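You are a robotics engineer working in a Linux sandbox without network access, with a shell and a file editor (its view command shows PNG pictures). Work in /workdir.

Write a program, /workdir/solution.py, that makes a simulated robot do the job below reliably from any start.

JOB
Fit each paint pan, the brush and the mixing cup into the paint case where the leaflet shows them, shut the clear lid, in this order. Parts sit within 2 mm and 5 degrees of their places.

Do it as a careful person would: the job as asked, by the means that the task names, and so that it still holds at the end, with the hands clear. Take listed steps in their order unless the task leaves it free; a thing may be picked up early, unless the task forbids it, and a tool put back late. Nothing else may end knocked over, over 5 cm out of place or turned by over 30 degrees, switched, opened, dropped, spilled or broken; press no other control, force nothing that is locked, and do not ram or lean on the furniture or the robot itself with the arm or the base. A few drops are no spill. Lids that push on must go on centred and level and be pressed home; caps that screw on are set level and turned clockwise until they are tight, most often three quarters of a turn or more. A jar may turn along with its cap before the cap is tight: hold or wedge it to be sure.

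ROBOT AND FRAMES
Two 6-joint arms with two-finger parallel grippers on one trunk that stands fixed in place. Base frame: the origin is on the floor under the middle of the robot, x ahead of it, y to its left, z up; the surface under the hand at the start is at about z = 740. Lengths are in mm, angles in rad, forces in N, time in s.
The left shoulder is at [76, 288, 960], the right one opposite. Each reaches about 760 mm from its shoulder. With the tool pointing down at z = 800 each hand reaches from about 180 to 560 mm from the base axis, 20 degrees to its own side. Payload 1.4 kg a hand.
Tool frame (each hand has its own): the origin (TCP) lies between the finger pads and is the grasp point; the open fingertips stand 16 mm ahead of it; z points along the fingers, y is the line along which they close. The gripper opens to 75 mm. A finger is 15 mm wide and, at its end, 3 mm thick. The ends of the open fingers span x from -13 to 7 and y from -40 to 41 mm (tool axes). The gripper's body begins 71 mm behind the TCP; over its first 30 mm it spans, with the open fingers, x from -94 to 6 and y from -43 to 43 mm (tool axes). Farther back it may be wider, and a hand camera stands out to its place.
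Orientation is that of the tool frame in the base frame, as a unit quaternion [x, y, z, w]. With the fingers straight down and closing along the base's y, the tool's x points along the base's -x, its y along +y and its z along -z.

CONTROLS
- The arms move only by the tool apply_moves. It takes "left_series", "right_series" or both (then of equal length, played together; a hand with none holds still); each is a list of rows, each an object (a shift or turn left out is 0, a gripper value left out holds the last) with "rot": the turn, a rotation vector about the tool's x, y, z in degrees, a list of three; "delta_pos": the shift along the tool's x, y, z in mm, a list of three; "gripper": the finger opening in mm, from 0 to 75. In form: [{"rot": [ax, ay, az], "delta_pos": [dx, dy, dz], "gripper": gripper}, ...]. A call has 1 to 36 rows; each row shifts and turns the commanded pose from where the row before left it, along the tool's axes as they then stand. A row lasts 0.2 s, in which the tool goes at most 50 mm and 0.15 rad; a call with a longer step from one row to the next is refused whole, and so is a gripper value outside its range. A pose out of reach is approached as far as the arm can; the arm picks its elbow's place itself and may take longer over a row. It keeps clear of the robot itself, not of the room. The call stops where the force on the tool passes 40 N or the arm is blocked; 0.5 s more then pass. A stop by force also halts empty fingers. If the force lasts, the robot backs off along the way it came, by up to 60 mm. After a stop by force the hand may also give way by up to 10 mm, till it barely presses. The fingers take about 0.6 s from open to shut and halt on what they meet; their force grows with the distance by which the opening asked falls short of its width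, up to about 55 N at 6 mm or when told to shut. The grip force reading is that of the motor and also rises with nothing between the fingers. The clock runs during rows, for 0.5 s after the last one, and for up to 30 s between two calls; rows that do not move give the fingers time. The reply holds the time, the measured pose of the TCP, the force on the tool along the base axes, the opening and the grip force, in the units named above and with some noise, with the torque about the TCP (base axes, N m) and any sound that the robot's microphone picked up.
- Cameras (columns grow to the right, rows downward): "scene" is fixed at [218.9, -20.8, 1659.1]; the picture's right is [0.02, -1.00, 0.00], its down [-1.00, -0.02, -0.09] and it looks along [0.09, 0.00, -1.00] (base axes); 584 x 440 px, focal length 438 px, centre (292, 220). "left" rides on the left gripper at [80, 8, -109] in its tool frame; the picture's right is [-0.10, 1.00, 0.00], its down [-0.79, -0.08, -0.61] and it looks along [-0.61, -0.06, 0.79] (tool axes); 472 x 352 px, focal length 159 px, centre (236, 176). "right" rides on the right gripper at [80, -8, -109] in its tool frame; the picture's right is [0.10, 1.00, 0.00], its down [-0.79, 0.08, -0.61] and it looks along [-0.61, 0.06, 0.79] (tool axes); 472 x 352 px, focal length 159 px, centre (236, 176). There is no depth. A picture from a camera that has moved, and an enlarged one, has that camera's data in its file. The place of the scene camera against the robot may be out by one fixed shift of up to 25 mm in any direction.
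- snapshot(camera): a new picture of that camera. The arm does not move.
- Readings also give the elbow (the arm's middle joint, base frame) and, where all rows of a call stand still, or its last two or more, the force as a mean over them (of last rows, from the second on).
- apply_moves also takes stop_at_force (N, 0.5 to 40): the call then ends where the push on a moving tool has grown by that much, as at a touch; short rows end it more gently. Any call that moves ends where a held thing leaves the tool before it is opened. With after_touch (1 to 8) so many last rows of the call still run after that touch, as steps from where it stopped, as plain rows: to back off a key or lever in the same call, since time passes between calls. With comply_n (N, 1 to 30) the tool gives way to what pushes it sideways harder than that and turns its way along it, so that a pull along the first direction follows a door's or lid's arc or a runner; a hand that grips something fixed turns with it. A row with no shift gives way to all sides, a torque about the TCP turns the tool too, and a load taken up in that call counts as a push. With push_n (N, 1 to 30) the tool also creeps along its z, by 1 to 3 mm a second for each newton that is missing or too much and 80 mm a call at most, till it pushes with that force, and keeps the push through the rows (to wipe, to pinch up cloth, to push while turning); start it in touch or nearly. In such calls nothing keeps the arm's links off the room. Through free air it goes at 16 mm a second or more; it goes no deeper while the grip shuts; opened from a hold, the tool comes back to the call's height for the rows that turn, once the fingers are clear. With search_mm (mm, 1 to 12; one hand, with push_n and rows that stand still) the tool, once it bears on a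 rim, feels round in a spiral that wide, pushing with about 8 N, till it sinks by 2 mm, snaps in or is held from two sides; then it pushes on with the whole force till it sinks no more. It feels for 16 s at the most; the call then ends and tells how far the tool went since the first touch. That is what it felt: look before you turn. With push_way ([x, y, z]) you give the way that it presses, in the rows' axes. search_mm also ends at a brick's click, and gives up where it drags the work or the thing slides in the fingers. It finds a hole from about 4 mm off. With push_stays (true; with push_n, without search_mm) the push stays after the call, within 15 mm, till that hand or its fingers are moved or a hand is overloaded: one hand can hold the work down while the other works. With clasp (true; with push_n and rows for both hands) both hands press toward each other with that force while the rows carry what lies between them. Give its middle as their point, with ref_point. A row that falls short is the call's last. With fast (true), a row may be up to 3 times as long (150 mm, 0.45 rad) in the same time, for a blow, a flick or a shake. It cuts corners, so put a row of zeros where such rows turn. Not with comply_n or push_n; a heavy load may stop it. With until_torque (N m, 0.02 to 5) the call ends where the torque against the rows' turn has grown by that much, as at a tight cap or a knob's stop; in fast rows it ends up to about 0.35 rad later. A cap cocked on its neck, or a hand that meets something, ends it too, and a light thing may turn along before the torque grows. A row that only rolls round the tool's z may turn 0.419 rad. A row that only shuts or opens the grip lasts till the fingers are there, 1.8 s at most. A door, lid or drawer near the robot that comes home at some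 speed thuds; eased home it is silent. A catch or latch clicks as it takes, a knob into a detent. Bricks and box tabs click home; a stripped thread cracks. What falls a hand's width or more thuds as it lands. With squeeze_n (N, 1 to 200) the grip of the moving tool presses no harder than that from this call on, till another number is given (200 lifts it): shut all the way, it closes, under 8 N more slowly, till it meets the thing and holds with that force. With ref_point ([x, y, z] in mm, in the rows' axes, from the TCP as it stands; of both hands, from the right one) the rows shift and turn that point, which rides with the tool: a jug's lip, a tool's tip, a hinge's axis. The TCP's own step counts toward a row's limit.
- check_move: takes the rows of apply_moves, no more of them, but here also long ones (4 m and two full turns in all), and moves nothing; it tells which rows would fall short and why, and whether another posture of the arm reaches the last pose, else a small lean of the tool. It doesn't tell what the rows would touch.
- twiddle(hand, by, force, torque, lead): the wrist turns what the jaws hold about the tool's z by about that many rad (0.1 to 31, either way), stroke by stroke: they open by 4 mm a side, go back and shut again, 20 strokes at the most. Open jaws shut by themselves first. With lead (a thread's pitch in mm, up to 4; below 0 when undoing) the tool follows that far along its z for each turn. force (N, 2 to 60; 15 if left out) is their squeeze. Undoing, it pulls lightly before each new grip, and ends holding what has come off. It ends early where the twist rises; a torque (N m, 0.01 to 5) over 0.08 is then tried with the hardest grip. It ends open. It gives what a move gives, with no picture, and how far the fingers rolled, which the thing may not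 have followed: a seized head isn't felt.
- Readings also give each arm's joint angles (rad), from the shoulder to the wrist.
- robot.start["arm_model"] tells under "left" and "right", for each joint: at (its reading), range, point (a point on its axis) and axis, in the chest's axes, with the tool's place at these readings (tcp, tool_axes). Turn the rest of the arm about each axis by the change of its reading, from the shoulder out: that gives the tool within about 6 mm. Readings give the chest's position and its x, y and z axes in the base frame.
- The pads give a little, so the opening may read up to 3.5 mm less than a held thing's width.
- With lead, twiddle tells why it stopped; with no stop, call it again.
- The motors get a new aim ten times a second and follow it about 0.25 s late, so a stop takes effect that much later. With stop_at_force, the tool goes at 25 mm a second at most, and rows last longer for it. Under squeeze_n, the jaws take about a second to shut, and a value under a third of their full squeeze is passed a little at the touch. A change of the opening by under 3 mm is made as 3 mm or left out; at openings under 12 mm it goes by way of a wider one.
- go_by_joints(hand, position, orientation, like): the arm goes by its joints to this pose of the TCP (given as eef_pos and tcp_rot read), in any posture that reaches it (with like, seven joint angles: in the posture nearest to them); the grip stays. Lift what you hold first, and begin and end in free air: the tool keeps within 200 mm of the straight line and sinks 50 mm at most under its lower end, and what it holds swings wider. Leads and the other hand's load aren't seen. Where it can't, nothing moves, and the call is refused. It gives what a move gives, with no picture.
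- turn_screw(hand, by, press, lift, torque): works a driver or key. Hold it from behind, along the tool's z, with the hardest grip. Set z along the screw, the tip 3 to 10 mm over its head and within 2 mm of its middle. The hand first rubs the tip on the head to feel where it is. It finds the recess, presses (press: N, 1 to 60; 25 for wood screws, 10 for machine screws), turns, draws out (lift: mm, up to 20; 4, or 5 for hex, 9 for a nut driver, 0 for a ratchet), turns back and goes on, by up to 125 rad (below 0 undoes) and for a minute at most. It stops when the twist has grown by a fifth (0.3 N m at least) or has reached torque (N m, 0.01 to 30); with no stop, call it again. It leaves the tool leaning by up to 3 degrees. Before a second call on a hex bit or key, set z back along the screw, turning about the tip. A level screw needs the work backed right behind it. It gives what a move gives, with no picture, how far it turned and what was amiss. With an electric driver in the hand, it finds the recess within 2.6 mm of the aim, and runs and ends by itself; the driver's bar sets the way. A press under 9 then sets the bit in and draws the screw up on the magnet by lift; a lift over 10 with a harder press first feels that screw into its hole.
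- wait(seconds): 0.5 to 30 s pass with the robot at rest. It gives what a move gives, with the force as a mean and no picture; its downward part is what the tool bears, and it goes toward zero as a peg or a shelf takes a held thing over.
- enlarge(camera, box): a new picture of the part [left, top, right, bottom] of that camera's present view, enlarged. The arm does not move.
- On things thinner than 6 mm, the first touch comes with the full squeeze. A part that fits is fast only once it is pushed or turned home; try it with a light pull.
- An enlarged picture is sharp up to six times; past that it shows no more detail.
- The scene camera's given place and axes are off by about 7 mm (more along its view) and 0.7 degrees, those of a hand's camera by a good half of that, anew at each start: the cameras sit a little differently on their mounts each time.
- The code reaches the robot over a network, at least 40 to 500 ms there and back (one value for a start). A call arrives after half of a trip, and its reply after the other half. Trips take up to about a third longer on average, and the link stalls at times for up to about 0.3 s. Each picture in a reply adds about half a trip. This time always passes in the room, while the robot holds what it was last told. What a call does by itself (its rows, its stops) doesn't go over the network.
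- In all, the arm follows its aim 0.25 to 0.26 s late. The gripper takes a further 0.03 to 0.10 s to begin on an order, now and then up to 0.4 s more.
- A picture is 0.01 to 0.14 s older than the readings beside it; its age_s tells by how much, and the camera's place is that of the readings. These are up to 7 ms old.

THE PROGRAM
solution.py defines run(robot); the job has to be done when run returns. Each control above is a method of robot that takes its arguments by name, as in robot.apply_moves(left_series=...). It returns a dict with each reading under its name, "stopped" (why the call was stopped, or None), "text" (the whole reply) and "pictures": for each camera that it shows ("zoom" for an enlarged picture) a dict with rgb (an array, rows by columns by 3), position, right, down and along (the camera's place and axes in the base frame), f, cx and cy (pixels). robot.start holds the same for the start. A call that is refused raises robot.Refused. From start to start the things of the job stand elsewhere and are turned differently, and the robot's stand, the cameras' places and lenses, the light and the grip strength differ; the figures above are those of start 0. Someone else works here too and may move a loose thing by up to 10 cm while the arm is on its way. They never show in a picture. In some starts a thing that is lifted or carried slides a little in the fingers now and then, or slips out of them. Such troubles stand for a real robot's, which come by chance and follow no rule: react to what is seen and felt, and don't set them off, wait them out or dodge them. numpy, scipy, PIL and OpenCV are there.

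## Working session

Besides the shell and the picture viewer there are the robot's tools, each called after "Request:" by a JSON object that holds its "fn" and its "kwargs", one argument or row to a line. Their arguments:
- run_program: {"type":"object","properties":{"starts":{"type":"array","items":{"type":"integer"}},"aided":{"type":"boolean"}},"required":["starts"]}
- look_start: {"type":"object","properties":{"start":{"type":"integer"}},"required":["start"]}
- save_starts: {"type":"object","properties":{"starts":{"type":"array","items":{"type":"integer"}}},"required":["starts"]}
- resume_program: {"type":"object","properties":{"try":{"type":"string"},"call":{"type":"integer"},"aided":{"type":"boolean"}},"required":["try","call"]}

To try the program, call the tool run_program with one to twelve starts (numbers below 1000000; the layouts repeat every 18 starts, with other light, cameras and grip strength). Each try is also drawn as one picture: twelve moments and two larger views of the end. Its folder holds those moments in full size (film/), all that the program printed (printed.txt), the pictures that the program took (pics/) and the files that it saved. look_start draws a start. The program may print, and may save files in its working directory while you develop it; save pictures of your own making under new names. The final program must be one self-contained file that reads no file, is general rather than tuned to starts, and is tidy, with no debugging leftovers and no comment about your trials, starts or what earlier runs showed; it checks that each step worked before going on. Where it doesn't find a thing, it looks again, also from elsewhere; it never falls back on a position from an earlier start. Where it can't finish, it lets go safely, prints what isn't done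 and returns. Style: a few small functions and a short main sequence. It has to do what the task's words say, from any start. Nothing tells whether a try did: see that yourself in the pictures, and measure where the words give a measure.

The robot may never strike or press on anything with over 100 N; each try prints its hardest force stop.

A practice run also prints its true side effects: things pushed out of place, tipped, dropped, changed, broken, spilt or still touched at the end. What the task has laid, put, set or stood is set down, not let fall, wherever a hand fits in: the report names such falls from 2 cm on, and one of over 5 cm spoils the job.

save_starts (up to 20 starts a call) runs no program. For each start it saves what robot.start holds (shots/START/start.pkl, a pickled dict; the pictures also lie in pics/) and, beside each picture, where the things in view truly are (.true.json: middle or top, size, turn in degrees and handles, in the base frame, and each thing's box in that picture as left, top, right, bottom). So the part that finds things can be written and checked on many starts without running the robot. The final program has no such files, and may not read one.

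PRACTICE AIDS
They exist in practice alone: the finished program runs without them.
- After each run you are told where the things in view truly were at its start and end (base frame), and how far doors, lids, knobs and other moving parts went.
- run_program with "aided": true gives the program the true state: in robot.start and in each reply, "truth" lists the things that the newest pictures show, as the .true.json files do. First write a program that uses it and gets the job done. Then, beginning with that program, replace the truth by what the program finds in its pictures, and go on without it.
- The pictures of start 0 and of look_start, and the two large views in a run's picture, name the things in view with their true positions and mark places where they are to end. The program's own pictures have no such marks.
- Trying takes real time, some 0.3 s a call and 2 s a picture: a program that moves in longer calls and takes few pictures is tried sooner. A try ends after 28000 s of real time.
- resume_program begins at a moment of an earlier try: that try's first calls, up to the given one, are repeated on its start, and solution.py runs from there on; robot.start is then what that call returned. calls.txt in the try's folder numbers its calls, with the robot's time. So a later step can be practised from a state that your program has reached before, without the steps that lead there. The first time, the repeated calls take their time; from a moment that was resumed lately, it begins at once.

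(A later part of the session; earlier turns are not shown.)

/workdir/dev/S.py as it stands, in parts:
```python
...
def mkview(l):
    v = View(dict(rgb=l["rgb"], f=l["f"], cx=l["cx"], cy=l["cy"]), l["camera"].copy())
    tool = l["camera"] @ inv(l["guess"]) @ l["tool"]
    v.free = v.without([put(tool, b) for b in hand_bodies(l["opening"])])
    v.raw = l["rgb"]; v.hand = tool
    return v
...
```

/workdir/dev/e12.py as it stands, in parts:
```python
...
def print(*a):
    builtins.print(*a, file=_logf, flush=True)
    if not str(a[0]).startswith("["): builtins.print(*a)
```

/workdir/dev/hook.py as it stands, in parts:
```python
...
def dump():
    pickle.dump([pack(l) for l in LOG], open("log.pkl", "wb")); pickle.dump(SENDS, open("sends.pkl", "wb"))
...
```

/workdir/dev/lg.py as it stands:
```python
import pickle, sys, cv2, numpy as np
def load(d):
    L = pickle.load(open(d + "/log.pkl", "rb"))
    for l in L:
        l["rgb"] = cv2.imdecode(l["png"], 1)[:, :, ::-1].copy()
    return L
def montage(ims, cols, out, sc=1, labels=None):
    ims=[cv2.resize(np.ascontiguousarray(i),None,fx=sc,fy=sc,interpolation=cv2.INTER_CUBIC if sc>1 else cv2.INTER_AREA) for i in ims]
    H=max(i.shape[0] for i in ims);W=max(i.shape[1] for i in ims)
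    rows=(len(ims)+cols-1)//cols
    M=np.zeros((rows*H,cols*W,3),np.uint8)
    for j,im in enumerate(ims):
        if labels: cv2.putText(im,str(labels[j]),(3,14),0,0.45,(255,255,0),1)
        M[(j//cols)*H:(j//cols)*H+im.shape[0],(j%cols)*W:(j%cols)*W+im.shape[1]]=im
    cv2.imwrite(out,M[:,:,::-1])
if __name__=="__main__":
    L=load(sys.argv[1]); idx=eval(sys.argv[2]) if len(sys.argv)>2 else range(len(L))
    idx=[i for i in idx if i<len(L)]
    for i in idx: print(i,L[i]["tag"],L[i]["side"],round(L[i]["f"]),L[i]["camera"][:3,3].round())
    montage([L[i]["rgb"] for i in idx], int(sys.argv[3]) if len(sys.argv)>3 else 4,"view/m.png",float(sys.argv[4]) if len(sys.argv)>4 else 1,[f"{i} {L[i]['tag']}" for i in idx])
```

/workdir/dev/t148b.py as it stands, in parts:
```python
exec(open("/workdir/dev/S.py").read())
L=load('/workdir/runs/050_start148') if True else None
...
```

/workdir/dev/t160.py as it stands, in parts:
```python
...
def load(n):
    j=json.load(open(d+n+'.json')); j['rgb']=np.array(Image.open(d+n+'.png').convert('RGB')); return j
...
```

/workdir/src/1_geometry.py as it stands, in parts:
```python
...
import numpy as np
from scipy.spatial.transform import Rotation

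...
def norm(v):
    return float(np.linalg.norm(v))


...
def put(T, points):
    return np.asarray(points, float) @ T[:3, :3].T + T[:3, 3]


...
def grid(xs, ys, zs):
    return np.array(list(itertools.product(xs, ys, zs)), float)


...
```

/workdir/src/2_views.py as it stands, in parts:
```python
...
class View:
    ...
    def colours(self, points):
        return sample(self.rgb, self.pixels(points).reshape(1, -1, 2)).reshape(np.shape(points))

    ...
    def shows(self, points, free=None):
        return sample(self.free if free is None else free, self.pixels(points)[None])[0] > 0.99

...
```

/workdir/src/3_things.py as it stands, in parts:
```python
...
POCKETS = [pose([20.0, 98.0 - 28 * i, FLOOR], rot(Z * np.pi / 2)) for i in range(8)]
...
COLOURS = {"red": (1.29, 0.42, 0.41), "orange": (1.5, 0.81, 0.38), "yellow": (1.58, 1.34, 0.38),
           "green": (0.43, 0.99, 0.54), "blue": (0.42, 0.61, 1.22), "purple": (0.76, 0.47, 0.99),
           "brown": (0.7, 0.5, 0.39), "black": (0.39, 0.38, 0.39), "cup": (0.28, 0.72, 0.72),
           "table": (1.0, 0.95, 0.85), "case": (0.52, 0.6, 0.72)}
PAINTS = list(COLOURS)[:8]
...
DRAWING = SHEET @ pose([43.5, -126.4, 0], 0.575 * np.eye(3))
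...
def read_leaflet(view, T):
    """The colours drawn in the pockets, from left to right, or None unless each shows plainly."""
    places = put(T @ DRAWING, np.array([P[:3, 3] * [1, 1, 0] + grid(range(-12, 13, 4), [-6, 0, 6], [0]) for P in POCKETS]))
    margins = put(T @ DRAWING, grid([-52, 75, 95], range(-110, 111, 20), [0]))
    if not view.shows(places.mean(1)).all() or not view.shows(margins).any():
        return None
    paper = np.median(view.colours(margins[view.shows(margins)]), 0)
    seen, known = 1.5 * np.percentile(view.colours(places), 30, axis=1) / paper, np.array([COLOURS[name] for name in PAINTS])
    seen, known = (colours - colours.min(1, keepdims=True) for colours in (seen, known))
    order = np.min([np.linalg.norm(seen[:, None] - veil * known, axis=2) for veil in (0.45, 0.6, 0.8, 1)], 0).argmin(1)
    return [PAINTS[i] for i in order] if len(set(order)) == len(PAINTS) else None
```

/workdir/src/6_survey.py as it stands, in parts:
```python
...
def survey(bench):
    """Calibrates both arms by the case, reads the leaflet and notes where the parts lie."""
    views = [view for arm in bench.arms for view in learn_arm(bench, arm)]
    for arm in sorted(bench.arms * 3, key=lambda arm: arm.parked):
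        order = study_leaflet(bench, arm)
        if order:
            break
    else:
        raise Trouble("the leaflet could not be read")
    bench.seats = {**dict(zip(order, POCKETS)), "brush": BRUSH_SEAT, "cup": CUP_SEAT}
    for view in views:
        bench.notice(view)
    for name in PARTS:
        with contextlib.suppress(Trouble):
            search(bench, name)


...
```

View /workdir/view/m.png

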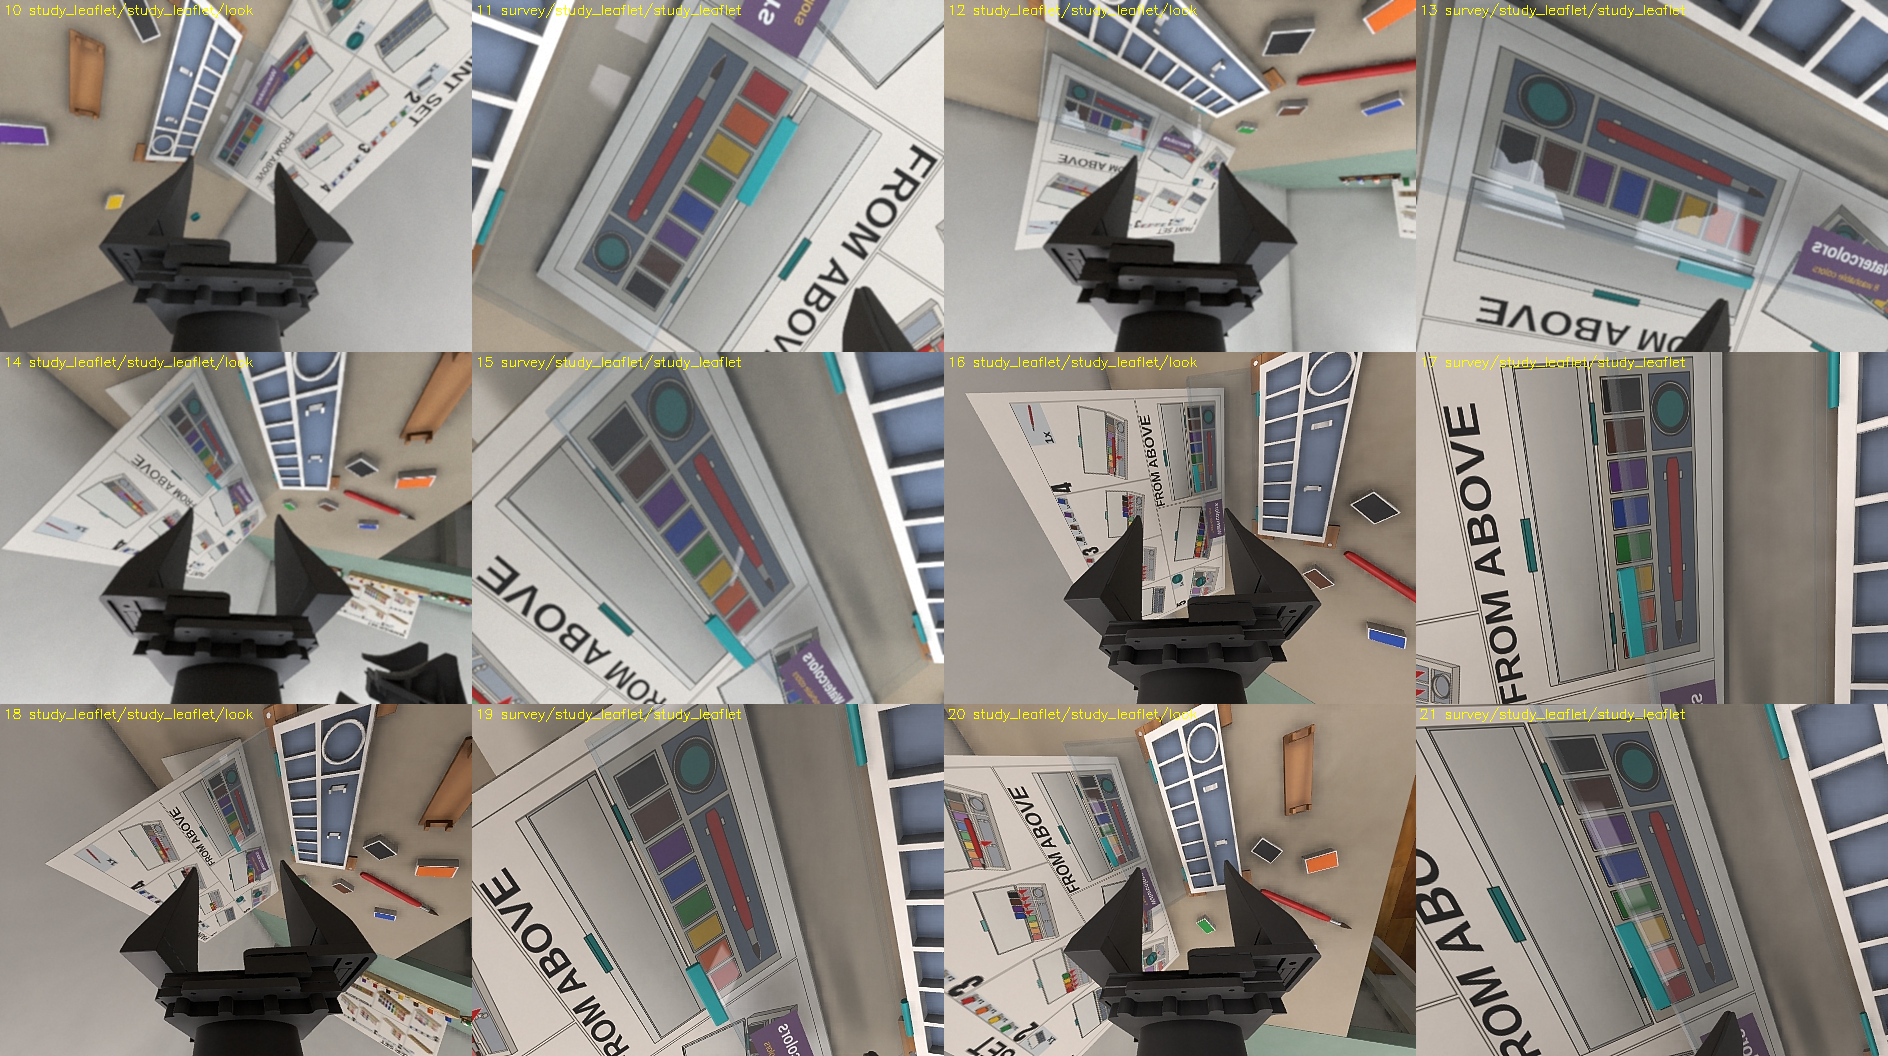

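```bash
cd /workdir && cat > dev/leaf_collect.py <<'E'
exec(open("/workdir/dev/S.py").read())
out=[]
for f in sorted(glob.glob('/workdir/runs/*/log.pkl')):
    try: L=pickle.load(open(f,'rb'))
    except Exception as e: continue
    for i,l in enumerate(L):
        if l.get('tag','').endswith('study_leaflet/study_leaflet') and 'png' in l:
            foot=L[i+1].get('leaflet') if i+1<len(L) else l.get('leaflet')
            if foot is not None: out.append((f.split('/')[-2],i,{k:l[k] for k in ('png','f','cx','cy','camera','guess','tool','opening')},foot))
pickle.dump(out,open('/workdir/dev/leaf_views.pkl','wb')); print(len(out))
E
python dev/leaf_collect.py; cat > dev/leaf_eval.py <<'E'
exec(open("/workdir/dev/S.py").read())
from scipy.optimize import linear_sum_assignment
D=pickle.load(open('/workdir/dev/leaf_views.pkl','rb'))
rows=[]
for run,i,l,T in D:
    l['rgb']=cv2.imdecode(l['png'],1)[:,:,::-1].copy(); view=mkview(l)
    old=read_leaflet(view,T)
    places = put(T @ DRAWING, np.array([P[:3, 3] * [1, 1, 0] + grid(range(-12, 13, 4), [-6, 0, 6], [0]) for P in POCKETS]))
    margins = put(T @ DRAWING, grid([-52, 75, 95], range(-110, 111, 20), [0]))
    if not view.shows(places.mean(1)).all() or not view.shows(margins).any(): print(run,i,'hidden'); continue
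    paper = np.median(view.colours(margins[view.shows(margins)]), 0)
    seen, known = 1.5 * np.percentile(view.colours(places), 30, axis=1) / paper, np.array([COLOURS[name] for name in PAINTS])
    seen, known = (colours - colours.min(1, keepdims=True) for colours in (seen, known))
    C=np.min([np.linalg.norm(seen[:, None] - veil * known, axis=2) for veil in (0.45, 0.6, 0.8, 1)], 0)
    o=linear_sum_assignment(C)[1]; M=C[:,o]; sw=M+M.T-M.diagonal()[:,None]-M.diagonal()[None]+9*np.eye(8)
    print(run,i,'old',old and old==PAINTS,C.argmin(1),'new',o, round(sw.min(),3),np.unravel_index(sw.argmin(),(8,8)),round(M.diagonal().max(),2))
    rows.append((run,i,view.colours(places)*1.5/paper))
pickle.dump(rows,open('/workdir/dev/leaf_cols.pkl','wb'))
E
python dev/leaf_eval.py | sed 's/np.int64//g' > view/leaf_eval.txt; grep -c "old True" view/leaf_eval.txt; grep -v "old True" view/leaf_eval.txt; grep "old True" view/leaf_eval.txt | awk '{print $(NF-3), $(NF-2), $(NF-1), $NF}' | sort -n | awk 'NR<12||NR%10==0'
```

```text
104
65
026_start32 11 hidden
026_start32 14 hidden
026_start32 16 hidden
026_start32 18 hidden
026_start32 20 hidden
027_start32 11 hidden
028_start33 19 hidden
028_start44 11 old None [4 1 2 3 4 5 6 7] new [6 1 2 3 4 5 0 7] 0.007 ((0), (6)) 0.49
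028_start44 13 old None [0 1 2 3 4 5 7 7] new [0 1 2 3 4 5 6 7] 0.121 ((6), (7)) 0.12
028_start46 11 hidden
028_start50 11 hidden
028_start53 11 old None [0 1 2 3 4 5 7 7] new [0 1 2 3 4 5 6 7] 0.101 ((6), (7)) 0.11
028_start53 13 old None [0 0 2 3 4 5 6 7] new [1 0 2 3 4 5 6 7] 0.036 ((1), (0)) 0.23
028_start53 15 old None [0 0 1 3 4 5 7 7] new [0 1 2 3 4 5 6 7] 0.026 ((6), (7)) 0.22
028_start53 17 old None [4 3 3 3 4 5 7 7] new [1 0 2 3 4 5 6 7] 0.005 ((0), (1)) 0.82
029_start59 11 hidden
029_start61 11 old None [4 3 1 3 4 5 6 7] new [2 0 1 3 4 5 6 7] 0.024 ((0), (1)) 0.65
029_start61 13 old None [7 1 2 3 4 5 6 7] new [6 1 2 3 4 5 0 7] 0.089 ((0), (6)) 0.19
029_start63 15 hidden
029_start71 11 old None [6 6 2 3 4 5 7 7] new [1 0 2 3 4 5 6 7] 0.016 ((0), (1)) 0.35
032_start59 11 hidden
033_start59 11 hidden
033_start89 11 old None [0 1 2 3 4 5 7 7] new [0 1 2 3 4 5 6 7] 0.098 ((6), (7)) 0.1
035_start17 11 old None [6 1 2 3 4 5 6 7] new [0 1 2 3 4 5 6 7] 0.165 ((6), (7)) 0.12
047_start107 13 old None [0 6 2 3 4 5 6 7] new [1 0 2 3 4 5 6 7] 0.016 ((0), (1)) 0.21
047_start107 15 old None [0 1 2 3 4 5 7 7] new [0 1 2 3 4 5 6 7] 0.102 ((6), (7)) 0.11
047_start107 17 old None [4 4 3 3 4 5 6 7] new [1 0 2 3 4 5 6 7] 0.006 ((0), (1)) 0.89
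047_start107 19 old None [0 1 2 3 4 5 7 7] new [0 1 2 3 4 5 6 7] 0.109 ((6), (7)) 0.13
047_start143 11 old None [0 1 2 3 4 5 7 7] new [0 1 2 3 4 5 6 7] 0.096 ((7), (6)) 0.1
051_start107 11 old None [0 1 2 3 4 5 7 7] new [0 1 2 3 4 5 6 7] 0.117 ((7), (6)) 0.1
051_start107 13 old None [0 0 2 3 4 5 6 7] new [1 0 2 3 4 5 6 7] 0.049 ((1), (0)) 0.22
051_start107 15 old None [0 1 2 3 4 5 7 7] new [0 1 2 3 4 5 6 7] 0.107 ((7), (6)) 0.11
051_start107 17 old None [4 3 3 3 4 5 6 7] new [1 0 2 3 4 5 6 7] 0.006 ((0), (1)) 0.85
051_start107 19 old None [0 1 2 3 4 5 7 7] new [0 1 2 3 4 5 6 7] 0.079 ((7), (6)) 0.11
051_start125 13 old None [0 6 2 3 4 5 6 7] new [1 0 2 3 4 5 6 7] 0.041 ((0), (1)) 0.22
051_start125 15 old None [0 1 2 3 4 5 7 7] new [0 1 2 3 4 5 6 7] 0.091 ((6), (7)) 0.12
051_start125 17 old None [4 3 3 3 4 5 6 7] new [1 2 3 0 4 5 6 7] 0.008 ((0), (1)) 0.78
051_start125 19 old None [0 1 2 3 4 5 7 7] new [0 1 2 3 4 5 6 7] 0.097 ((7), (6)) 0.14
051_start125 21 old None [0 6 6 3 4 5 6 7] new [0 6 2 3 4 5 1 7] 0.003 ((6), (1)) 0.55
0.119 ((6), (7)) 0.11
0.122 ((6), (7)) 0.12
0.126 ((6), (7)) 0.11
0.134 ((6), (7)) 0.11
0.144 ((6), (7)) 0.13
0.155 ((6), (7)) 0.1
0.156 ((6), (7)) 0.11
0.16 ((6), (7)) 0.11
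0.171 ((6), (7)) 0.11
0.179 ((0), (1)) 0.12
0.185 ((6), (7)) 0.11
0.315 ((6), (7)) 0.13
0.32 ((6), (7)) 0.11
0.324 ((6), (7)) 0.1
0.33 ((6), (7)) 0.15
0.345 ((6), (7)) 0.11
```

```bash
cd /workdir && cat > dev/leaf_eval2.py <<'E'
exec(open("/workdir/dev/S.py").read())
from scipy.optimize import linear_sum_assignment
rows=pickle.load(open('/workdir/dev/leaf_cols.pkl','rb'))
res=[];S=[]
for run,i,cols in rows:
    seen, known = np.percentile(cols, 30, axis=1), np.array([COLOURS[name] for name in PAINTS])
    seen, known = (colours - colours.min(1, keepdims=True) for colours in (seen, known))
    C=np.min([np.linalg.norm(seen[:, None] - veil * known, axis=2) for veil in (0.45, 0.6, 0.8, 1)], 0)
    o=linear_sum_assignment(C)[1]; M=C[:,o]; sw=M+M.T-M.diagonal()[:,None]-M.diagonal()[None]+9*np.eye(8)
    ok=(o==np.arange(8)).all()
    res.append((ok,round((M.diagonal()-C.min(1)).max(),3),round(sw.min(),3),round(M.diagonal().max(),2),run,i,seen[6],seen[7]))
    if ok and sw.min()>0.07: S.append(seen)
for r in sorted(res,key=lambda r:(r[0],-r[1]))[:45]: print(*r)
S=np.array(S); k=np.linalg.norm(S[:,:6].reshape(len(S),-1),axis=1); print(np.sort(k).round(2))
print(known); print(np.median(S[k>np.median(k)],0)); print(np.median(S[k<np.percentile(k,25)],0))
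E
python dev/leaf_eval2.py
```

```text
False 0.511 0.024 0.65 029_start61 11 [0.1  0.01 0.  ] [0.   0.01 0.05]
False 0.48 0.006 0.89 047_start107 17 [0.09 0.   0.  ] [0.   0.02 0.05]
False 0.465 0.006 0.85 051_start107 17 [0.1  0.02 0.  ] [0.   0.01 0.04]
False 0.463 0.008 0.78 051_start125 17 [0.08 0.   0.  ] [0.   0.02 0.04]
False 0.454 0.005 0.82 028_start53 17 [0.08 0.   0.  ] [0.   0.02 0.06]
False 0.433 0.003 0.55 051_start125 21 [0.09 0.   0.  ] [0.   0.02 0.04]
False 0.248 0.007 0.49 028_start44 11 [0.22 0.05 0.  ] [0.   0.   0.01]
False 0.228 0.016 0.35 029_start71 11 [0.04 0.   0.04] [0.   0.01 0.03]
False 0.157 0.016 0.21 047_start107 13 [0.11 0.01 0.  ] [0.   0.   0.02]
False 0.152 0.089 0.19 029_start61 13 [0.22 0.05 0.  ] [0.   0.01 0.03]
False 0.15 0.036 0.23 028_start53 13 [0.09 0.01 0.  ] [0.   0.   0.03]
False 0.14 0.041 0.22 051_start125 13 [0.11 0.01 0.  ] [0.01 0.   0.02]
False 0.135 0.049 0.22 051_start107 13 [0.11 0.   0.  ] [0.   0.   0.02]
True 0.127 0.026 0.22 028_start53 15 [0.03 0.   0.03] [0.   0.02 0.03]
True 0.025 0.079 0.11 051_start107 19 [0.07 0.01 0.  ] [0.   0.02 0.05]
True 0.021 0.091 0.12 051_start125 15 [0.07 0.   0.  ] [0.   0.01 0.05]
True 0.02 0.121 0.12 028_start44 13 [0.07 0.   0.  ] [0.   0.   0.01]
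True 0.018 0.165 0.12 035_start17 11 [0.1  0.01 0.  ] [0.   0.01 0.03]
True 0.014 0.096 0.1 047_start143 11 [0.08 0.   0.  ] [0.   0.01 0.05]
True 0.014 0.097 0.14 051_start125 19 [0.08 0.   0.01] [0.   0.02 0.05]
True 0.013 0.102 0.11 047_start107 15 [0.08 0.   0.  ] [0.   0.01 0.04]
True 0.009 0.107 0.11 051_start107 15 [0.08 0.   0.  ] [0.   0.01 0.04]
True 0.007 0.101 0.11 028_start53 11 [0.08 0.   0.  ] [0.   0.01 0.05]
True 0.007 0.098 0.1 033_start89 11 [0.08 0.01 0.  ] [0.   0.02 0.05]
True 0.007 0.109 0.13 047_start107 19 [0.08 0.01 0.  ] [0.   0.01 0.04]
True 0.002 0.117 0.1 051_start107 11 [0.08 0.   0.  ] [0.   0.01 0.04]
True 0.0 0.342 0.13 017_start2 11 [0.24 0.06 0.  ] [0.01 0.   0.  ]
True 0.0 0.353 0.13 017_start4 11 [0.25 0.06 0.  ] [0.01 0.   0.  ]
True 0.0 0.315 0.13 018_start0 11 [0.22 0.05 0.  ] [0.   0.   0.01]
True 0.0 0.353 0.11 019_start10 11 [0.25 0.06 0.  ] [0.01 0.   0.01]
True 0.0 0.16 0.11 023_start17 11 [0.1  0.01 0.  ] [0.   0.01 0.02]
True 0.0 0.302 0.11 023_start8 11 [0.2  0.04 0.  ] [0.   0.   0.02]
True 0.0 0.306 0.1 024_start19 11 [0.21 0.04 0.  ] [0.   0.   0.01]
True 0.0 0.32 0.11 024_start21 11 [0.23 0.05 0.  ] [0.01 0.   0.01]
True 0.0 0.315 0.13 024_start23 11 [0.22 0.05 0.  ] [0.01 0.   0.  ]
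True 0.0 0.348 0.1 024_start24 11 [0.24 0.06 0.  ] [0.   0.   0.01]
True 0.0 0.33 0.09 025_start25 11 [0.23 0.05 0.  ] [0.   0.   0.01]
True 0.0 0.192 0.12 025_start27 11 [0.24 0.05 0.  ] [0.01 0.   0.  ]
True 0.0 0.337 0.13 025_start29 11 [0.24 0.06 0.  ] [0.01 0.   0.  ]
True 0.0 0.341 0.1 025_start30 11 [0.23 0.06 0.  ] [0. 0. 0.]
True 0.0 0.343 0.1 026_start31 11 [0.23 0.06 0.  ] [0.   0.   0.01]
True 0.0 0.325 0.16 026_start33 11 [0.22 0.06 0.  ] [0.   0.   0.01]
True 0.0 0.321 0.16 026_start34 11 [0.23 0.05 0.  ] [0.   0.   0.01]
True 0.0 0.308 0.1 027_start32 13 [0.23 0.05 0.  ] [0.   0.   0.03]
True 0.0 0.322 0.14 027_start33 11 [0.22 0.06 0.  ] [0.   0.   0.02]
[1.29 1.3  1.31 1.32 1.35 1.37 1.4  1.41 1.41 1.41 1.43 1.43 1.43 1.43 1.44 1.44 1.44 1.46 1.46 1.47 1.47 1.5  1.55 1.63 2.09 2.19 2.22 2.22 2.23 2.24 2.24 2.24 2.24 2.25 2.25 2.25 2.25 2.25 2.26
 2.26 2.26 2.26 2.27 2.27 2.27 2.28 2.28 2.28 2.28 2.28 2.29 2.29 2.29 2.29 2.29 2.29 2.3  2.3  2.3  2.31 2.31 2.31 2.31 2.31 2.31 2.31 2.32 2.32 2.32 2.35 2.35 2.36 2.4  2.42 2.42 2.44 2.47]
[[0.88 0.01 0.  ]
 [1.12 0.43 0.  ]
 [1.2  0.96 0.  ]
 [0.   0.56 0.11]
 [0.   0.19 0.8 ]
 [0.29 0.   0.52]
 [0.31 0.11 0.  ]
 [0.01 0.   0.01]]
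[[0.85 0.   0.01]
 [1.14 0.33 0.  ]
 [1.17 0.87 0.  ]
 [0.   0.5  0.09]
 [0.   0.15 0.69]
 [0.25 0.   0.48]
 [0.23 0.05 0.  ]
 [0.   0.   0.01]]
[[0.53 0.   0.03]
 [0.68 0.15 0.  ]
 [0.7  0.5  0.  ]
 [0.   0.31 0.08]
 [0.   0.1  0.51]
 [0.12 0.   0.32]
 [0.08 0.01 0.  ]
 [0.   0.01 0.04]]
```

```bash
cd /workdir && python - <<'E'
def sub(p,old,new):
    s=open(p).read(); assert s.count(old)==1,(p,old); open(p,'w').write(s.replace(old,new))
sub('src/3_things.py','''    order = np.min([np.linalg.norm(seen[:, None] - veil * known, axis=2) for veil in (0.45, 0.6, 0.8, 1)], 0).argmin(1)
    return [PAINTS[i] for i in order] if len(set(order)) == len(PAINTS) else None
''','''    costs = np.min([np.linalg.norm(seen[:, None] - veil * known, axis=2) for veil in (0.45, 0.6, 0.8, 1)], 0)
    pockets, order = linear_sum_assignment(costs)
    worse = costs[:, order] - costs[pockets, order, None]
    swaps = (worse + worse.T)[np.triu_indices(len(order), 1)]
    return [PAINTS[i] for i in order] if worse.min() > -0.06 and swaps.min() > 0.05 else None
''')
sub('src/3_things.py','''from left to right, or None unless each shows plainly."""''','''from left to right, or None unless each fits and no two could be swapped."""''')
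sub('src/1_geometry.py','from scipy.spatial','from scipy.optimize import linear_sum_assignment\nfrom scipy.spatial')
sub('src/6_survey.py','bench.arms * 3','bench.arms * 4')
E
python dev/leaf_eval.py | awk '{print $3,$4}' | sort | uniq -c
cat src/[0-9]_*.py > solution.py && awk 'length>130' solution.py; python -c "import solution"; diff final_new1.py solution.py; rm -rf src_new2; cp -r src src_new2; cp solution.py final_new2.py; md5sum solution.py
```

```text
     13 hidden 
     14 old None
     77 old True
12a13
> from scipy.optimize import linear_sum_assignment
518c519
<     """The colours drawn in the pockets, from left to right, or None unless each shows plainly."""
---
>     """The colours drawn in the pockets, from left to right, or None unless each fits and no two could be swapped."""
526,527c527,531
<     order = np.min([np.linalg.norm(seen[:, None] - veil * known, axis=2) for veil in (0.45, 0.6, 0.8, 1)], 0).argmin(1)
<     return [PAINTS[i] for i in order] if len(set(order)) == len(PAINTS) else None
---
>     costs = np.min([np.linalg.norm(seen[:, None] - veil * known, axis=2) for veil in (0.45, 0.6, 0.8, 1)], 0)
>     pockets, order = linear_sum_assignment(costs)
>     worse = costs[:, order] - costs[pockets, order, None]
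>     swaps = (worse + worse.T)[np.triu_indices(len(order), 1)]
>     return [PAINTS[i] for i in order] if worse.min() > -0.06 and swaps.min() > 0.05 else None
1002c1006
<     for arm in sorted(bench.arms * 3, key=lambda arm: arm.parked):
---
>     for arm in sorted(bench.arms * 4, key=lambda arm: arm.parked):
ce3fe7f0a4a9fd492a1490628f22d96d  solution.py
```

Request:
{"fn": "run_program", "kwargs": {
  "starts": [179,197,215,163,170,166,162,164,165,167,168]
}}

```text
start 179: the program ran to its end; ended at 1230 s after 541 calls; force stops 0; side effects: none; picture: runs/052_start179/film.png
truly, at the start (base frame, mm): red paint pan middle [633.0, -203.0, 747.0], turned 163.0 degrees; orange paint pan middle [415.0, 197.0, 747.0], turned -80.0 degrees; yellow paint pan middle [486.0, -123.0, 747.0], turned 175.0 degrees; green paint pan middle [602.0, 303.0, 747.0], turned 25.0 degrees; blue paint pan middle [429.0, 371.0, 747.0], turned 100.0 degrees; purple paint pan middle [389.0, 3.0, 747.0], turned -86.0 degrees; brown paint pan middle [518.0, 291.0, 747.0], turned 49.0 degrees; black paint pan middle [481.0, 165.0, 747.0], turned 45.0 degrees; paint brush middle [428.0, 283.0, 746.0], turned -35.0 degrees; mixing cup middle [718.0, -247.0, 748.0], turned 65.0 degrees; clear lid middle [651.0, 100.0, 787.0], turned to 130.0 degrees (shut 0.0, open 130.0); paint case middle [565.0, 100.0, 749.0], turned -90.0 degrees; leaflet middle [774.0, 185.0, 873.0], turned -94.0 degrees
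truly, at the end (base frame, mm): red paint pan middle [585.0, 198.0, 756.0], turned -90.0 degrees; orange paint pan middle [585.0, 170.0, 756.0], turned 90.0 degrees; yellow paint pan middle [585.0, 142.0, 756.0], turned 90.0 degrees; green paint pan middle [585.0, 114.0, 756.0], turned -90.0 degrees; blue paint pan middle [585.0, 86.0, 756.0], turned -90.0 degrees; purple paint pan middle [585.0, 58.0, 756.0], turned -90.0 degrees; brown paint pan middle [585.0, 30.0, 756.0], turned -90.0 degrees; black paint pan middle [585.0, 2.0, 756.0], turned 90.0 degrees; paint brush middle [542.0, 127.0, 758.0], turned -90.0 degrees; mixing cup middle [542.0, 14.0, 757.0], turned 91.0 degrees; clear lid middle [564.0, 100.0, 765.0], turned to -0.0 degrees (shut 0.0, open 130.0)
truly, parts that move: clear lid turns from 0 (shut) to 130 (open) degrees: 130 at the start, -0 to 130 on the way, -0 at the end
Trying again: the right arm was stopped: stopped in row 9 (right hand): the held thing left the tool; the commanded pose is now the measured one.
Trying again: the case does not show where it stood.
Done: all parts are in their places and the lid is shut.

start 197: the program ran to its end; ended at 1017 s after 423 calls; force stops 0; side effects: none; picture: runs/052_start197/film.png
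truly, at the start (base frame, mm): red paint pan middle [633.0, -203.0, 747.0], turned 163.0 degrees; orange paint pan middle [415.0, 197.0, 747.0], turned -80.0 degrees; yellow paint pan middle [486.0, -123.0, 747.0], turned 175.0 degrees; green paint pan middle [602.0, 303.0, 747.0], turned 25.0 degrees; blue paint pan middle [429.0, 371.0, 747.0], turned 100.0 degrees; purple paint pan middle [389.0, 3.0, 747.0], turned -86.0 degrees; brown paint pan middle [518.0, 291.0, 747.0], turned 49.0 degrees; black paint pan middle [481.0, 165.0, 747.0], turned 45.0 degrees; paint brush middle [428.0, 283.0, 746.0], turned -35.0 degrees; mixing cup middle [718.0, -247.0, 748.0], turned 65.0 degrees; clear lid middle [651.0, 100.0, 787.0], turned to 130.0 degrees (shut 0.0, open 130.0); paint case middle [565.0, 100.0, 749.0], turned -90.0 degrees
truly, at the end (base frame, mm): red paint pan middle [585.0, 197.0, 756.0], turned -90.0 degrees; orange paint pan middle [586.0, 170.0, 756.0], turned 90.0 degrees; yellow paint pan middle [585.0, 142.0, 756.0], turned 90.0 degrees; green paint pan middle [586.0, 114.0, 756.0], turned -90.0 degrees; blue paint pan middle [586.0, 86.0, 756.0], turned -90.0 degrees; purple paint pan middle [586.0, 58.0, 756.0], turned -90.0 degrees; brown paint pan middle [586.0, 30.0, 756.0], turned -90.0 degrees; black paint pan middle [586.0, 1.0, 756.0], turned 89.0 degrees; paint brush middle [542.0, 127.0, 758.0], turned -90.0 degrees; mixing cup middle [542.0, 14.0, 757.0], turned 85.0 degrees; clear lid middle [565.0, 99.0, 765.0], turned to -0.0 degrees (shut 0.0, open 130.0)
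truly, parts that move: clear lid turns from 0 (shut) to 130 (open) degrees: 130 at the start, -0 to 130 on the way, -0 at the end
Done: all parts are in their places and the lid is shut.

start 215: the program ran to its end; ended at 1301 s after 485 calls; force stops 0; side effects: none; picture: runs/052_start215/film.png
truly, at the start (base frame, mm): red paint pan middle [633.0, -203.0, 747.0], turned 163.0 degrees; orange paint pan middle [415.0, 197.0, 747.0], turned -80.0 degrees; yellow paint pan middle [486.0, -123.0, 747.0], turned 175.0 degrees; green paint pan middle [602.0, 303.0, 747.0], turned 25.0 degrees; blue paint pan middle [429.0, 371.0, 747.0], turned 100.0 degrees; purple paint pan middle [389.0, 3.0, 747.0], turned -86.0 degrees; brown paint pan middle [518.0, 291.0, 747.0], turned 49.0 degrees; black paint pan middle [481.0, 165.0, 747.0], turned 45.0 degrees; paint brush middle [428.0, 283.0, 746.0], turned -35.0 degrees; mixing cup middle [718.0, -247.0, 748.0], turned 65.0 degrees; clear lid middle [651.0, 100.0, 787.0], turned to 130.0 degrees (shut 0.0, open 130.0); paint case middle [565.0, 100.0, 749.0], turned -90.0 degrees; leaflet middle [774.0, 185.0, 873.0], turned -94.0 degrees
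truly, at the end (base frame, mm): red paint pan middle [585.0, 198.0, 756.0], turned -90.0 degrees; orange paint pan middle [585.0, 170.0, 756.0], turned 90.0 degrees; yellow paint pan middle [585.0, 142.0, 756.0], turned 90.0 degrees; green paint pan middle [585.0, 113.0, 756.0], turned -90.0 degrees; blue paint pan middle [585.0, 85.0, 756.0], turned -90.0 degrees; purple paint pan middle [585.0, 57.0, 756.0], turned -90.0 degrees; brown paint pan middle [585.0, 30.0, 756.0], turned -90.0 degrees; black paint pan middle [585.0, 2.0, 756.0], turned 90.0 degrees; paint brush middle [541.0, 127.0, 758.0], turned -90.0 degrees; mixing cup middle [542.0, 14.0, 757.0], turned 85.0 degrees; clear lid middle [564.0, 99.0, 765.0], turned to -0.0 degrees (shut 0.0, open 130.0)
truly, parts that move: clear lid turns from 0 (shut) to 130 (open) degrees: 130 at the start, -0 to 130 on the way, -0 at the end
Done: all parts are in their places and the lid is shut.

start 163: the program ran to its end; ended at 949 s after 401 calls; force stops 0; side effects: none; picture: runs/052_start163/film.png
truly, at the start (base frame, mm): red paint pan middle [436.0, -264.0, 747.0], turned 178.0 degrees; orange paint pan middle [519.0, 155.0, 747.0], turned -94.0 degrees; yellow paint pan middle [213.0, -135.0, 747.0], turned 44.0 degrees; green paint pan middle [531.0, 86.0, 747.0], turned -81.0 degrees; blue paint pan middle [329.0, 19.0, 747.0], turned -52.0 degrees; purple paint pan middle [309.0, -270.0, 747.0], turned -70.0 degrees; brown paint pan middle [418.0, 214.0, 747.0], turned -103.0 degrees; black paint pan middle [254.0, 18.0, 747.0], turned 4.0 degrees; paint brush middle [430.0, -372.0, 746.0], turned 175.0 degrees; mixing cup middle [300.0, -165.0, 748.0], turned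 -140.0 degrees; clear lid middle [501.0, -50.0, 787.0], turned to 130.0 degrees (shut 0.0, open 130.0); paint case middle [415.0, -50.0, 749.0], turned -90.0 degrees; leaflet middle [680.0, 42.0, 873.0], turned -91.0 degrees
truly, at the end (base frame, mm): red paint pan middle [435.0, 47.0, 756.0], turned 90.0 degrees; orange paint pan middle [435.0, 19.0, 756.0], turned -90.0 degrees; yellow paint pan middle [434.0, -8.0, 756.0], turned 90.0 degrees; green paint pan middle [435.0, -37.0, 756.0], turned 90.0 degrees; blue paint pan middle [435.0, -65.0, 756.0], turned -90.0 degrees; purple paint pan middle [434.0, -92.0, 756.0], turned 90.0 degrees; brown paint pan middle [435.0, -120.0, 756.0], turned -90.0 degrees; black paint pan middle [434.0, -148.0, 756.0], turned 90.0 degrees; paint brush middle [392.0, -23.0, 758.0], turned -90.0 degrees; mixing cup middle [391.0, -136.0, 757.0], turned 179.0 degrees; clear lid middle [413.0, -51.0, 765.0], turned to -0.0 degrees (shut 0.0, open 130.0); paint case middle [414.0, -51.0, 749.0], turned -90.0 degrees
truly, parts that move: clear lid turns from 0 (shut) to 130 (open) degrees: 130 at the start, -0 to 130 on the way, -0 at the end
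Done: all parts are in their places and the lid is shut.

start 170: the program ran to its end; ended at 1063 s after 480 calls; force stops 0; side effects: none; picture: runs/052_start170/film.png
truly, at the start (base frame, mm): red paint pan middle [471.0, -209.0, 747.0], turned -151.0 degrees; orange paint pan middle [340.0, 222.0, 747.0], turned -85.0 degrees; yellow paint pan middle [367.0, -271.0, 747.0], turned -174.0 degrees; green paint pan middle [225.0, 319.0, 747.0], turned -36.0 degrees; blue paint pan middle [348.0, 454.0, 747.0], turned -120.0 degrees; purple paint pan middle [224.0, 64.0, 747.0], turned 0.0 degrees; brown paint pan middle [210.0, 220.0, 747.0], turned -40.0 degrees; black paint pan middle [326.0, 363.0, 747.0], turned -90.0 degrees; paint brush middle [440.0, 293.0, 746.0], turned -60.0 degrees; mixing cup middle [289.0, -169.0, 748.0], turned 97.0 degrees; clear lid middle [501.0, 50.0, 787.0], turned to 130.0 degrees (shut 0.0, open 130.0); paint case middle [415.0, 50.0, 749.0], turned -90.0 degrees; leaflet middle [646.0, 99.0, 873.0], turned -91.0 degrees
truly, at the end (base frame, mm): red paint pan middle [434.0, 148.0, 756.0], turned 90.0 degrees; orange paint pan middle [435.0, 120.0, 756.0], turned -90.0 degrees; yellow paint pan middle [434.0, 92.0, 756.0], turned 90.0 degrees; green paint pan middle [435.0, 64.0, 756.0], turned -90.0 degrees; blue paint pan middle [434.0, 36.0, 756.0], turned 90.0 degrees; purple paint pan middle [435.0, 8.0, 756.0], turned -90.0 degrees; brown paint pan middle [434.0, -20.0, 756.0], turned -90.0 degrees; black paint pan middle [435.0, -48.0, 756.0], turned 90.0 degrees; paint brush middle [391.0, 79.0, 758.0], turned -90.0 degrees; mixing cup middle [391.0, -36.0, 757.0], turned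 25.0 degrees; clear lid middle [413.0, 50.0, 765.0], turned to -0.0 degrees (shut 0.0, open 130.0); paint case middle [414.0, 50.0, 749.0], turned -90.0 degrees
truly, parts that move: clear lid turns from 0 (shut) to 130 (open) degrees: 130 at the start, 0 to 130 on the way, -0 at the end
Done: all parts are in their places and the lid is shut.

start 166: the program ran to its end; ended at 919 s after 410 calls; force stops 0; side effects: none; picture: runs/052_start166/film.png
truly, at the start (base frame, mm): red paint pan middle [415.0, -240.0, 747.0], turned -28.0 degrees; orange paint pan middle [346.0, 118.0, 747.0], turned -9.0 degrees; yellow paint pan middle [402.0, -176.0, 747.0], turned -44.0 degrees; green paint pan middle [382.0, 26.0, 747.0], turned 139.0 degrees; blue paint pan middle [309.0, 211.0, 747.0], turned 37.0 degrees; purple paint pan middle [477.0, -303.0, 747.0], turned 7.0 degrees; brown paint pan middle [465.0, 193.0, 747.0], turned 41.0 degrees; black paint pan middle [397.0, 361.0, 747.0], turned -126.0 degrees; paint brush middle [572.0, -205.0, 746.0], turned 84.0 degrees; mixing cup middle [272.0, -121.0, 748.0], turned 94.0 degrees; clear lid middle [551.0, 0.0, 787.0], turned to 130.0 degrees (shut 0.0, open 130.0); paint case middle [465.0, 0.0, 749.0], turned -90.0 degrees; leaflet middle [717.0, 42.0, 873.0], turned -93.0 degrees
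truly, at the end (base frame, mm): red paint pan middle [485.0, 98.0, 756.0], turned 90.0 degrees; orange paint pan middle [485.0, 71.0, 756.0], turned -90.0 degrees; yellow paint pan middle [484.0, 42.0, 756.0], turned -91.0 degrees; green paint pan middle [485.0, 14.0, 756.0], turned 90.0 degrees; blue paint pan middle [485.0, -14.0, 756.0], turned 90.0 degrees; purple paint pan middle [485.0, -41.0, 756.0], turned 90.0 degrees; brown paint pan middle [485.0, -70.0, 756.0], turned -90.0 degrees; black paint pan middle [485.0, -97.0, 756.0], turned 89.0 degrees; paint brush middle [441.0, 28.0, 758.0], turned -90.0 degrees; mixing cup middle [441.0, -86.0, 757.0], turned 21.0 degrees; clear lid middle [464.0, 0.0, 765.0], turned to -0.0 degrees (shut 0.0, open 130.0)
truly, parts that move: clear lid turns from 0 (shut) to 130 (open) degrees: 130 at the start, -0 to 130 on the way, -0 at the end
Done: all parts are in their places and the lid is shut.

start 162: the program ran to its end; ended at 1170 s after 489 calls; force stops 0; side effects: none; picture: runs/052_start162/film.png
truly, at the start (base frame, mm): red paint pan middle [510.0, -63.0, 747.0], turned -46.0 degrees; orange paint pan middle [537.0, 52.0, 747.0], turned -134.0 degrees; yellow paint pan middle [312.0, -233.0, 747.0], turned 64.0 degrees; green paint pan middle [301.0, 242.0, 747.0], turned 61.0 degrees; blue paint pan middle [512.0, 174.0, 747.0], turned -106.0 degrees; purple paint pan middle [322.0, -61.0, 747.0], turned 155.0 degrees; brown paint pan middle [231.0, -43.0, 747.0], turned 94.0 degrees; black paint pan middle [260.0, 80.0, 747.0], turned 101.0 degrees; paint brush middle [274.0, -171.0, 746.0], turned 177.0 degrees; mixing cup middle [522.0, -199.0, 748.0], turned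 110.0 degrees; clear lid middle [501.0, 0.0, 787.0], turned to 130.0 degrees (shut 0.0, open 130.0); paint case middle [415.0, 0.0, 749.0], turned -90.0 degrees; leaflet middle [684.0, 0.0, 873.0], turned -90.0 degrees
truly, at the end (base frame, mm): red paint pan middle [435.0, 97.0, 756.0], turned -90.0 degrees; orange paint pan middle [434.0, 69.0, 756.0], turned 90.0 degrees; yellow paint pan middle [435.0, 42.0, 756.0], turned 90.0 degrees; green paint pan middle [434.0, 14.0, 756.0], turned -90.0 degrees; blue paint pan middle [435.0, -14.0, 756.0], turned 90.0 degrees; purple paint pan middle [435.0, -43.0, 756.0], turned -90.0 degrees; brown paint pan middle [434.0, -71.0, 756.0], turned -90.0 degrees; black paint pan middle [434.0, -98.0, 756.0], turned 90.0 degrees; paint brush middle [392.0, 26.0, 758.0], turned -90.0 degrees; mixing cup middle [391.0, -86.0, 757.0], turned 178.0 degrees; clear lid middle [413.0, -1.0, 765.0], turned to -0.0 degrees (shut 0.0, open 130.0)
truly, parts that move: clear lid turns from 0 (shut) to 130 (open) degrees: 130 at the start, -0 to 130 on the way, -0 at the end
Done: all parts are in their places and the lid is shut.

start 164: the program ran to its end; ended at 1126 s after 479 calls; force stops 0; side effects: none; picture: runs/052_start164/film.png
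truly, at the start (base frame, mm): red paint pan middle [228.0, 178.0, 747.0], turned 28.0 degrees; orange paint pan middle [367.0, 303.0, 747.0], turned 79.0 degrees; yellow paint pan middle [508.0, -58.0, 747.0], turned -94.0 degrees; green paint pan middle [283.0, 266.0, 747.0], turned 55.0 degrees; blue paint pan middle [488.0, 371.0, 747.0], turned -43.0 degrees; purple paint pan middle [379.0, -191.0, 747.0], turned 147.0 degrees; brown paint pan middle [213.0, 8.0, 747.0], turned 60.0 degrees; black paint pan middle [354.0, 450.0, 747.0], turned -80.0 degrees; paint brush middle [231.0, 427.0, 746.0], turned 112.0 degrees; mixing cup middle [318.0, -161.0, 748.0], turned 64.0 degrees; clear lid middle [501.0, 100.0, 787.0], turned to 130.0 degrees (shut 0.0, open 130.0); paint case middle [415.0, 100.0, 749.0], turned -90.0 degrees; leaflet middle [684.0, 100.0, 873.0], turned -90.0 degrees
truly, at the end (base frame, mm): red paint pan middle [435.0, 199.0, 756.0], turned -90.0 degrees; orange paint pan middle [434.0, 170.0, 756.0], turned -90.0 degrees; yellow paint pan middle [435.0, 142.0, 756.0], turned -90.0 degrees; green paint pan middle [434.0, 115.0, 756.0], turned -90.0 degrees; blue paint pan middle [435.0, 87.0, 756.0], turned -90.0 degrees; purple paint pan middle [435.0, 58.0, 756.0], turned 90.0 degrees; brown paint pan middle [434.0, 31.0, 756.0], turned 90.0 degrees; black paint pan middle [435.0, 3.0, 756.0], turned 90.0 degrees; paint brush middle [391.0, 128.0, 758.0], turned -90.0 degrees; mixing cup middle [391.0, 15.0, 757.0], turned 8.0 degrees; clear lid middle [413.0, 101.0, 765.0], turned to -0.0 degrees (shut 0.0, open 130.0); paint case middle [414.0, 101.0, 749.0], turned -90.0 degrees
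truly, parts that move: clear lid turns from 0 (shut) to 130 (open) degrees: 130 at the start, -0 to 130 on the way, -0 at the end
Done: all parts are in their places and the lid is shut.

start 165: the program ran to its end; ended at 996 s after 406 calls; force stops 0; side effects: none; picture: runs/052_start165/film.png
truly, at the start (base frame, mm): red paint pan middle [676.0, -118.0, 747.0], turned -171.0 degrees; orange paint pan middle [560.0, 370.0, 747.0], turned -172.0 degrees; yellow paint pan middle [338.0, -68.0, 747.0], turned 4.0 degrees; green paint pan middle [498.0, 310.0, 747.0], turned 92.0 degrees; blue paint pan middle [348.0, 272.0, 747.0], turned 53.0 degrees; purple paint pan middle [400.0, -109.0, 747.0], turned 35.0 degrees; brown paint pan middle [314.0, 164.0, 747.0], turned -82.0 degrees; black paint pan middle [390.0, 354.0, 747.0], turned -149.0 degrees; paint brush middle [461.0, -179.0, 746.0], turned 80.0 degrees; mixing cup middle [308.0, -222.0, 748.0], turned -74.0 degrees; clear lid middle [551.0, 100.0, 787.0], turned to 130.0 degrees (shut 0.0, open 130.0)
truly, at the end (base frame, mm): red paint pan middle [485.0, 198.0, 756.0], turned -90.0 degrees; orange paint pan middle [485.0, 171.0, 756.0], turned 90.0 degrees; yellow paint pan middle [485.0, 143.0, 756.0], turned -90.0 degrees; green paint pan middle [485.0, 114.0, 756.0], turned -90.0 degrees; blue paint pan middle [485.0, 87.0, 756.0], turned -90.0 degrees; purple paint pan middle [485.0, 58.0, 756.0], turned -90.0 degrees; brown paint pan middle [485.0, 31.0, 756.0], turned -90.0 degrees; black paint pan middle [484.0, 3.0, 756.0], turned 90.0 degrees; paint brush middle [442.0, 128.0, 758.0], turned -90.0 degrees; mixing cup middle [442.0, 15.0, 757.0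], turned -123.0 degrees; clear lid middle [464.0, 100.0, 765.0], turned to -0.0 degrees (shut 0.0, open 130.0); paint case middle [465.0, 100.0, 749.0], turned -90.0 degrees
truly, parts that move: clear lid turns from 0 (shut) to 130 (open) degrees: 130 at the start, -0 to 130 on the way, -0 at the end
Done: all parts are in their places and the lid is shut.

start 167: the program ran to its end; ended at 1240 s after 487 calls; force stops 0; side effects: none; picture: runs/052_start167/film.png
truly, at the start (base frame, mm): red paint pan middle [338.0, -190.0, 747.0], turned -169.0 degrees; orange paint pan middle [285.0, 299.0, 747.0], turned 119.0 degrees; yellow paint pan middle [461.0, -303.0, 747.0], turned 62.0 degrees; green paint pan middle [566.0, 20.0, 747.0], turned 171.0 degrees; blue paint pan middle [536.0, 287.0, 747.0], turned -50.0 degrees; purple paint pan middle [594.0, -80.0, 747.0], turned -57.0 degrees; brown paint pan middle [343.0, 97.0, 747.0], turned 169.0 degrees; black paint pan middle [379.0, 173.0, 747.0], turned 90.0 degrees; paint brush middle [504.0, 199.0, 746.0], turned 176.0 degrees; mixing cup middle [450.0, -216.0, 748.0], turned 144.0 degrees; clear lid middle [551.0, 0.0, 787.0], turned to 130.0 degrees (shut 0.0, open 130.0); paint case middle [465.0, 0.0, 749.0], turned -90.0 degrees
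truly, at the end (base frame, mm): red paint pan middle [484.0, 98.0, 756.0], turned -90.0 degrees; orange paint pan middle [484.0, 70.0, 756.0], turned 90.0 degrees; yellow paint pan middle [484.0, 42.0, 756.0], turned -90.0 degrees; green paint pan middle [484.0, 14.0, 756.0], turned 90.0 degrees; blue paint pan middle [484.0, -13.0, 756.0], turned -90.0 degrees; purple paint pan middle [484.0, -41.0, 756.0], turned 90.0 degrees; brown paint pan middle [484.0, -69.0, 756.0], turned -90.0 degrees; black paint pan middle [485.0, -97.0, 756.0], turned 90.0 degrees; paint brush middle [441.0, 28.0, 758.0], turned -90.0 degrees; mixing cup middle [441.0, -86.0, 757.0], turned 165.0 degrees; clear lid middle [464.0, 0.0, 765.0], turned to -0.0 degrees (shut 0.0, open 130.0)
truly, parts that move: clear lid turns from 0 (shut) to 130 (open) degrees: 130 at the start, -0 to 130 on the way, -0 at the end
Done: all parts are in their places and the lid is shut.

start 168: the program ran to its end; ended at 1004 s after 444 calls; force stops 0; side effects: none; picture: runs/052_start168/film.png
truly, at the start (base frame, mm): red paint pan middle [336.0, -126.0, 747.0], turned 61.0 degrees; orange paint pan middle [371.0, 318.0, 747.0], turned -157.0 degrees; yellow paint pan middle [579.0, -67.0, 747.0], turned 177.0 degrees; green paint pan middle [478.0, 382.0, 747.0], turned -74.0 degrees; blue paint pan middle [490.0, 312.0, 747.0], turned 42.0 degrees; purple paint pan middle [418.0, -235.0, 747.0], turned -34.0 degrees; brown paint pan middle [346.0, 208.0, 747.0], turned -119.0 degrees; black paint pan middle [548.0, 334.0, 747.0], turned 51.0 degrees; paint brush middle [406.0, -92.0, 746.0], turned -86.0 degrees; mixing cup middle [472.0, -154.0, 748.0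], turned 121.0 degrees; clear lid middle [601.0, 100.0, 787.0], turned to 130.0 degrees (shut 0.0, open 130.0); paint case middle [515.0, 100.0, 749.0], turned -90.0 degrees
truly, at the end (base frame, mm): red paint pan middle [535.0, 198.0, 756.0], turned 90.0 degrees; orange paint pan middle [535.0, 170.0, 756.0], turned 90.0 degrees; yellow paint pan middle [535.0, 142.0, 756.0], turned -90.0 degrees; green paint pan middle [535.0, 114.0, 756.0], turned -90.0 degrees; blue paint pan middle [535.0, 86.0, 756.0], turned -90.0 degrees; purple paint pan middle [534.0, 58.0, 756.0], turned -90.0 degrees; brown paint pan middle [535.0, 30.0, 756.0], turned 90.0 degrees; black paint pan middle [535.0, 2.0, 756.0], turned -90.0 degrees; paint brush middle [492.0, 128.0, 758.0], turned -90.0 degrees; mixing cup middle [491.0, 13.0, 757.0], turned 148.0 degrees; clear lid middle [514.0, 99.0, 765.0], turned to -0.0 degrees (shut 0.0, open 130.0); paint case middle [515.0, 99.0, 749.0], turned -90.0 degrees
truly, parts that move: clear lid turns from 0 (shut) to 130 (open) degrees: 130 at the start, -0 to 130 on the way, -0 at the end
Done: all parts are in their places and the lid is shut.
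```

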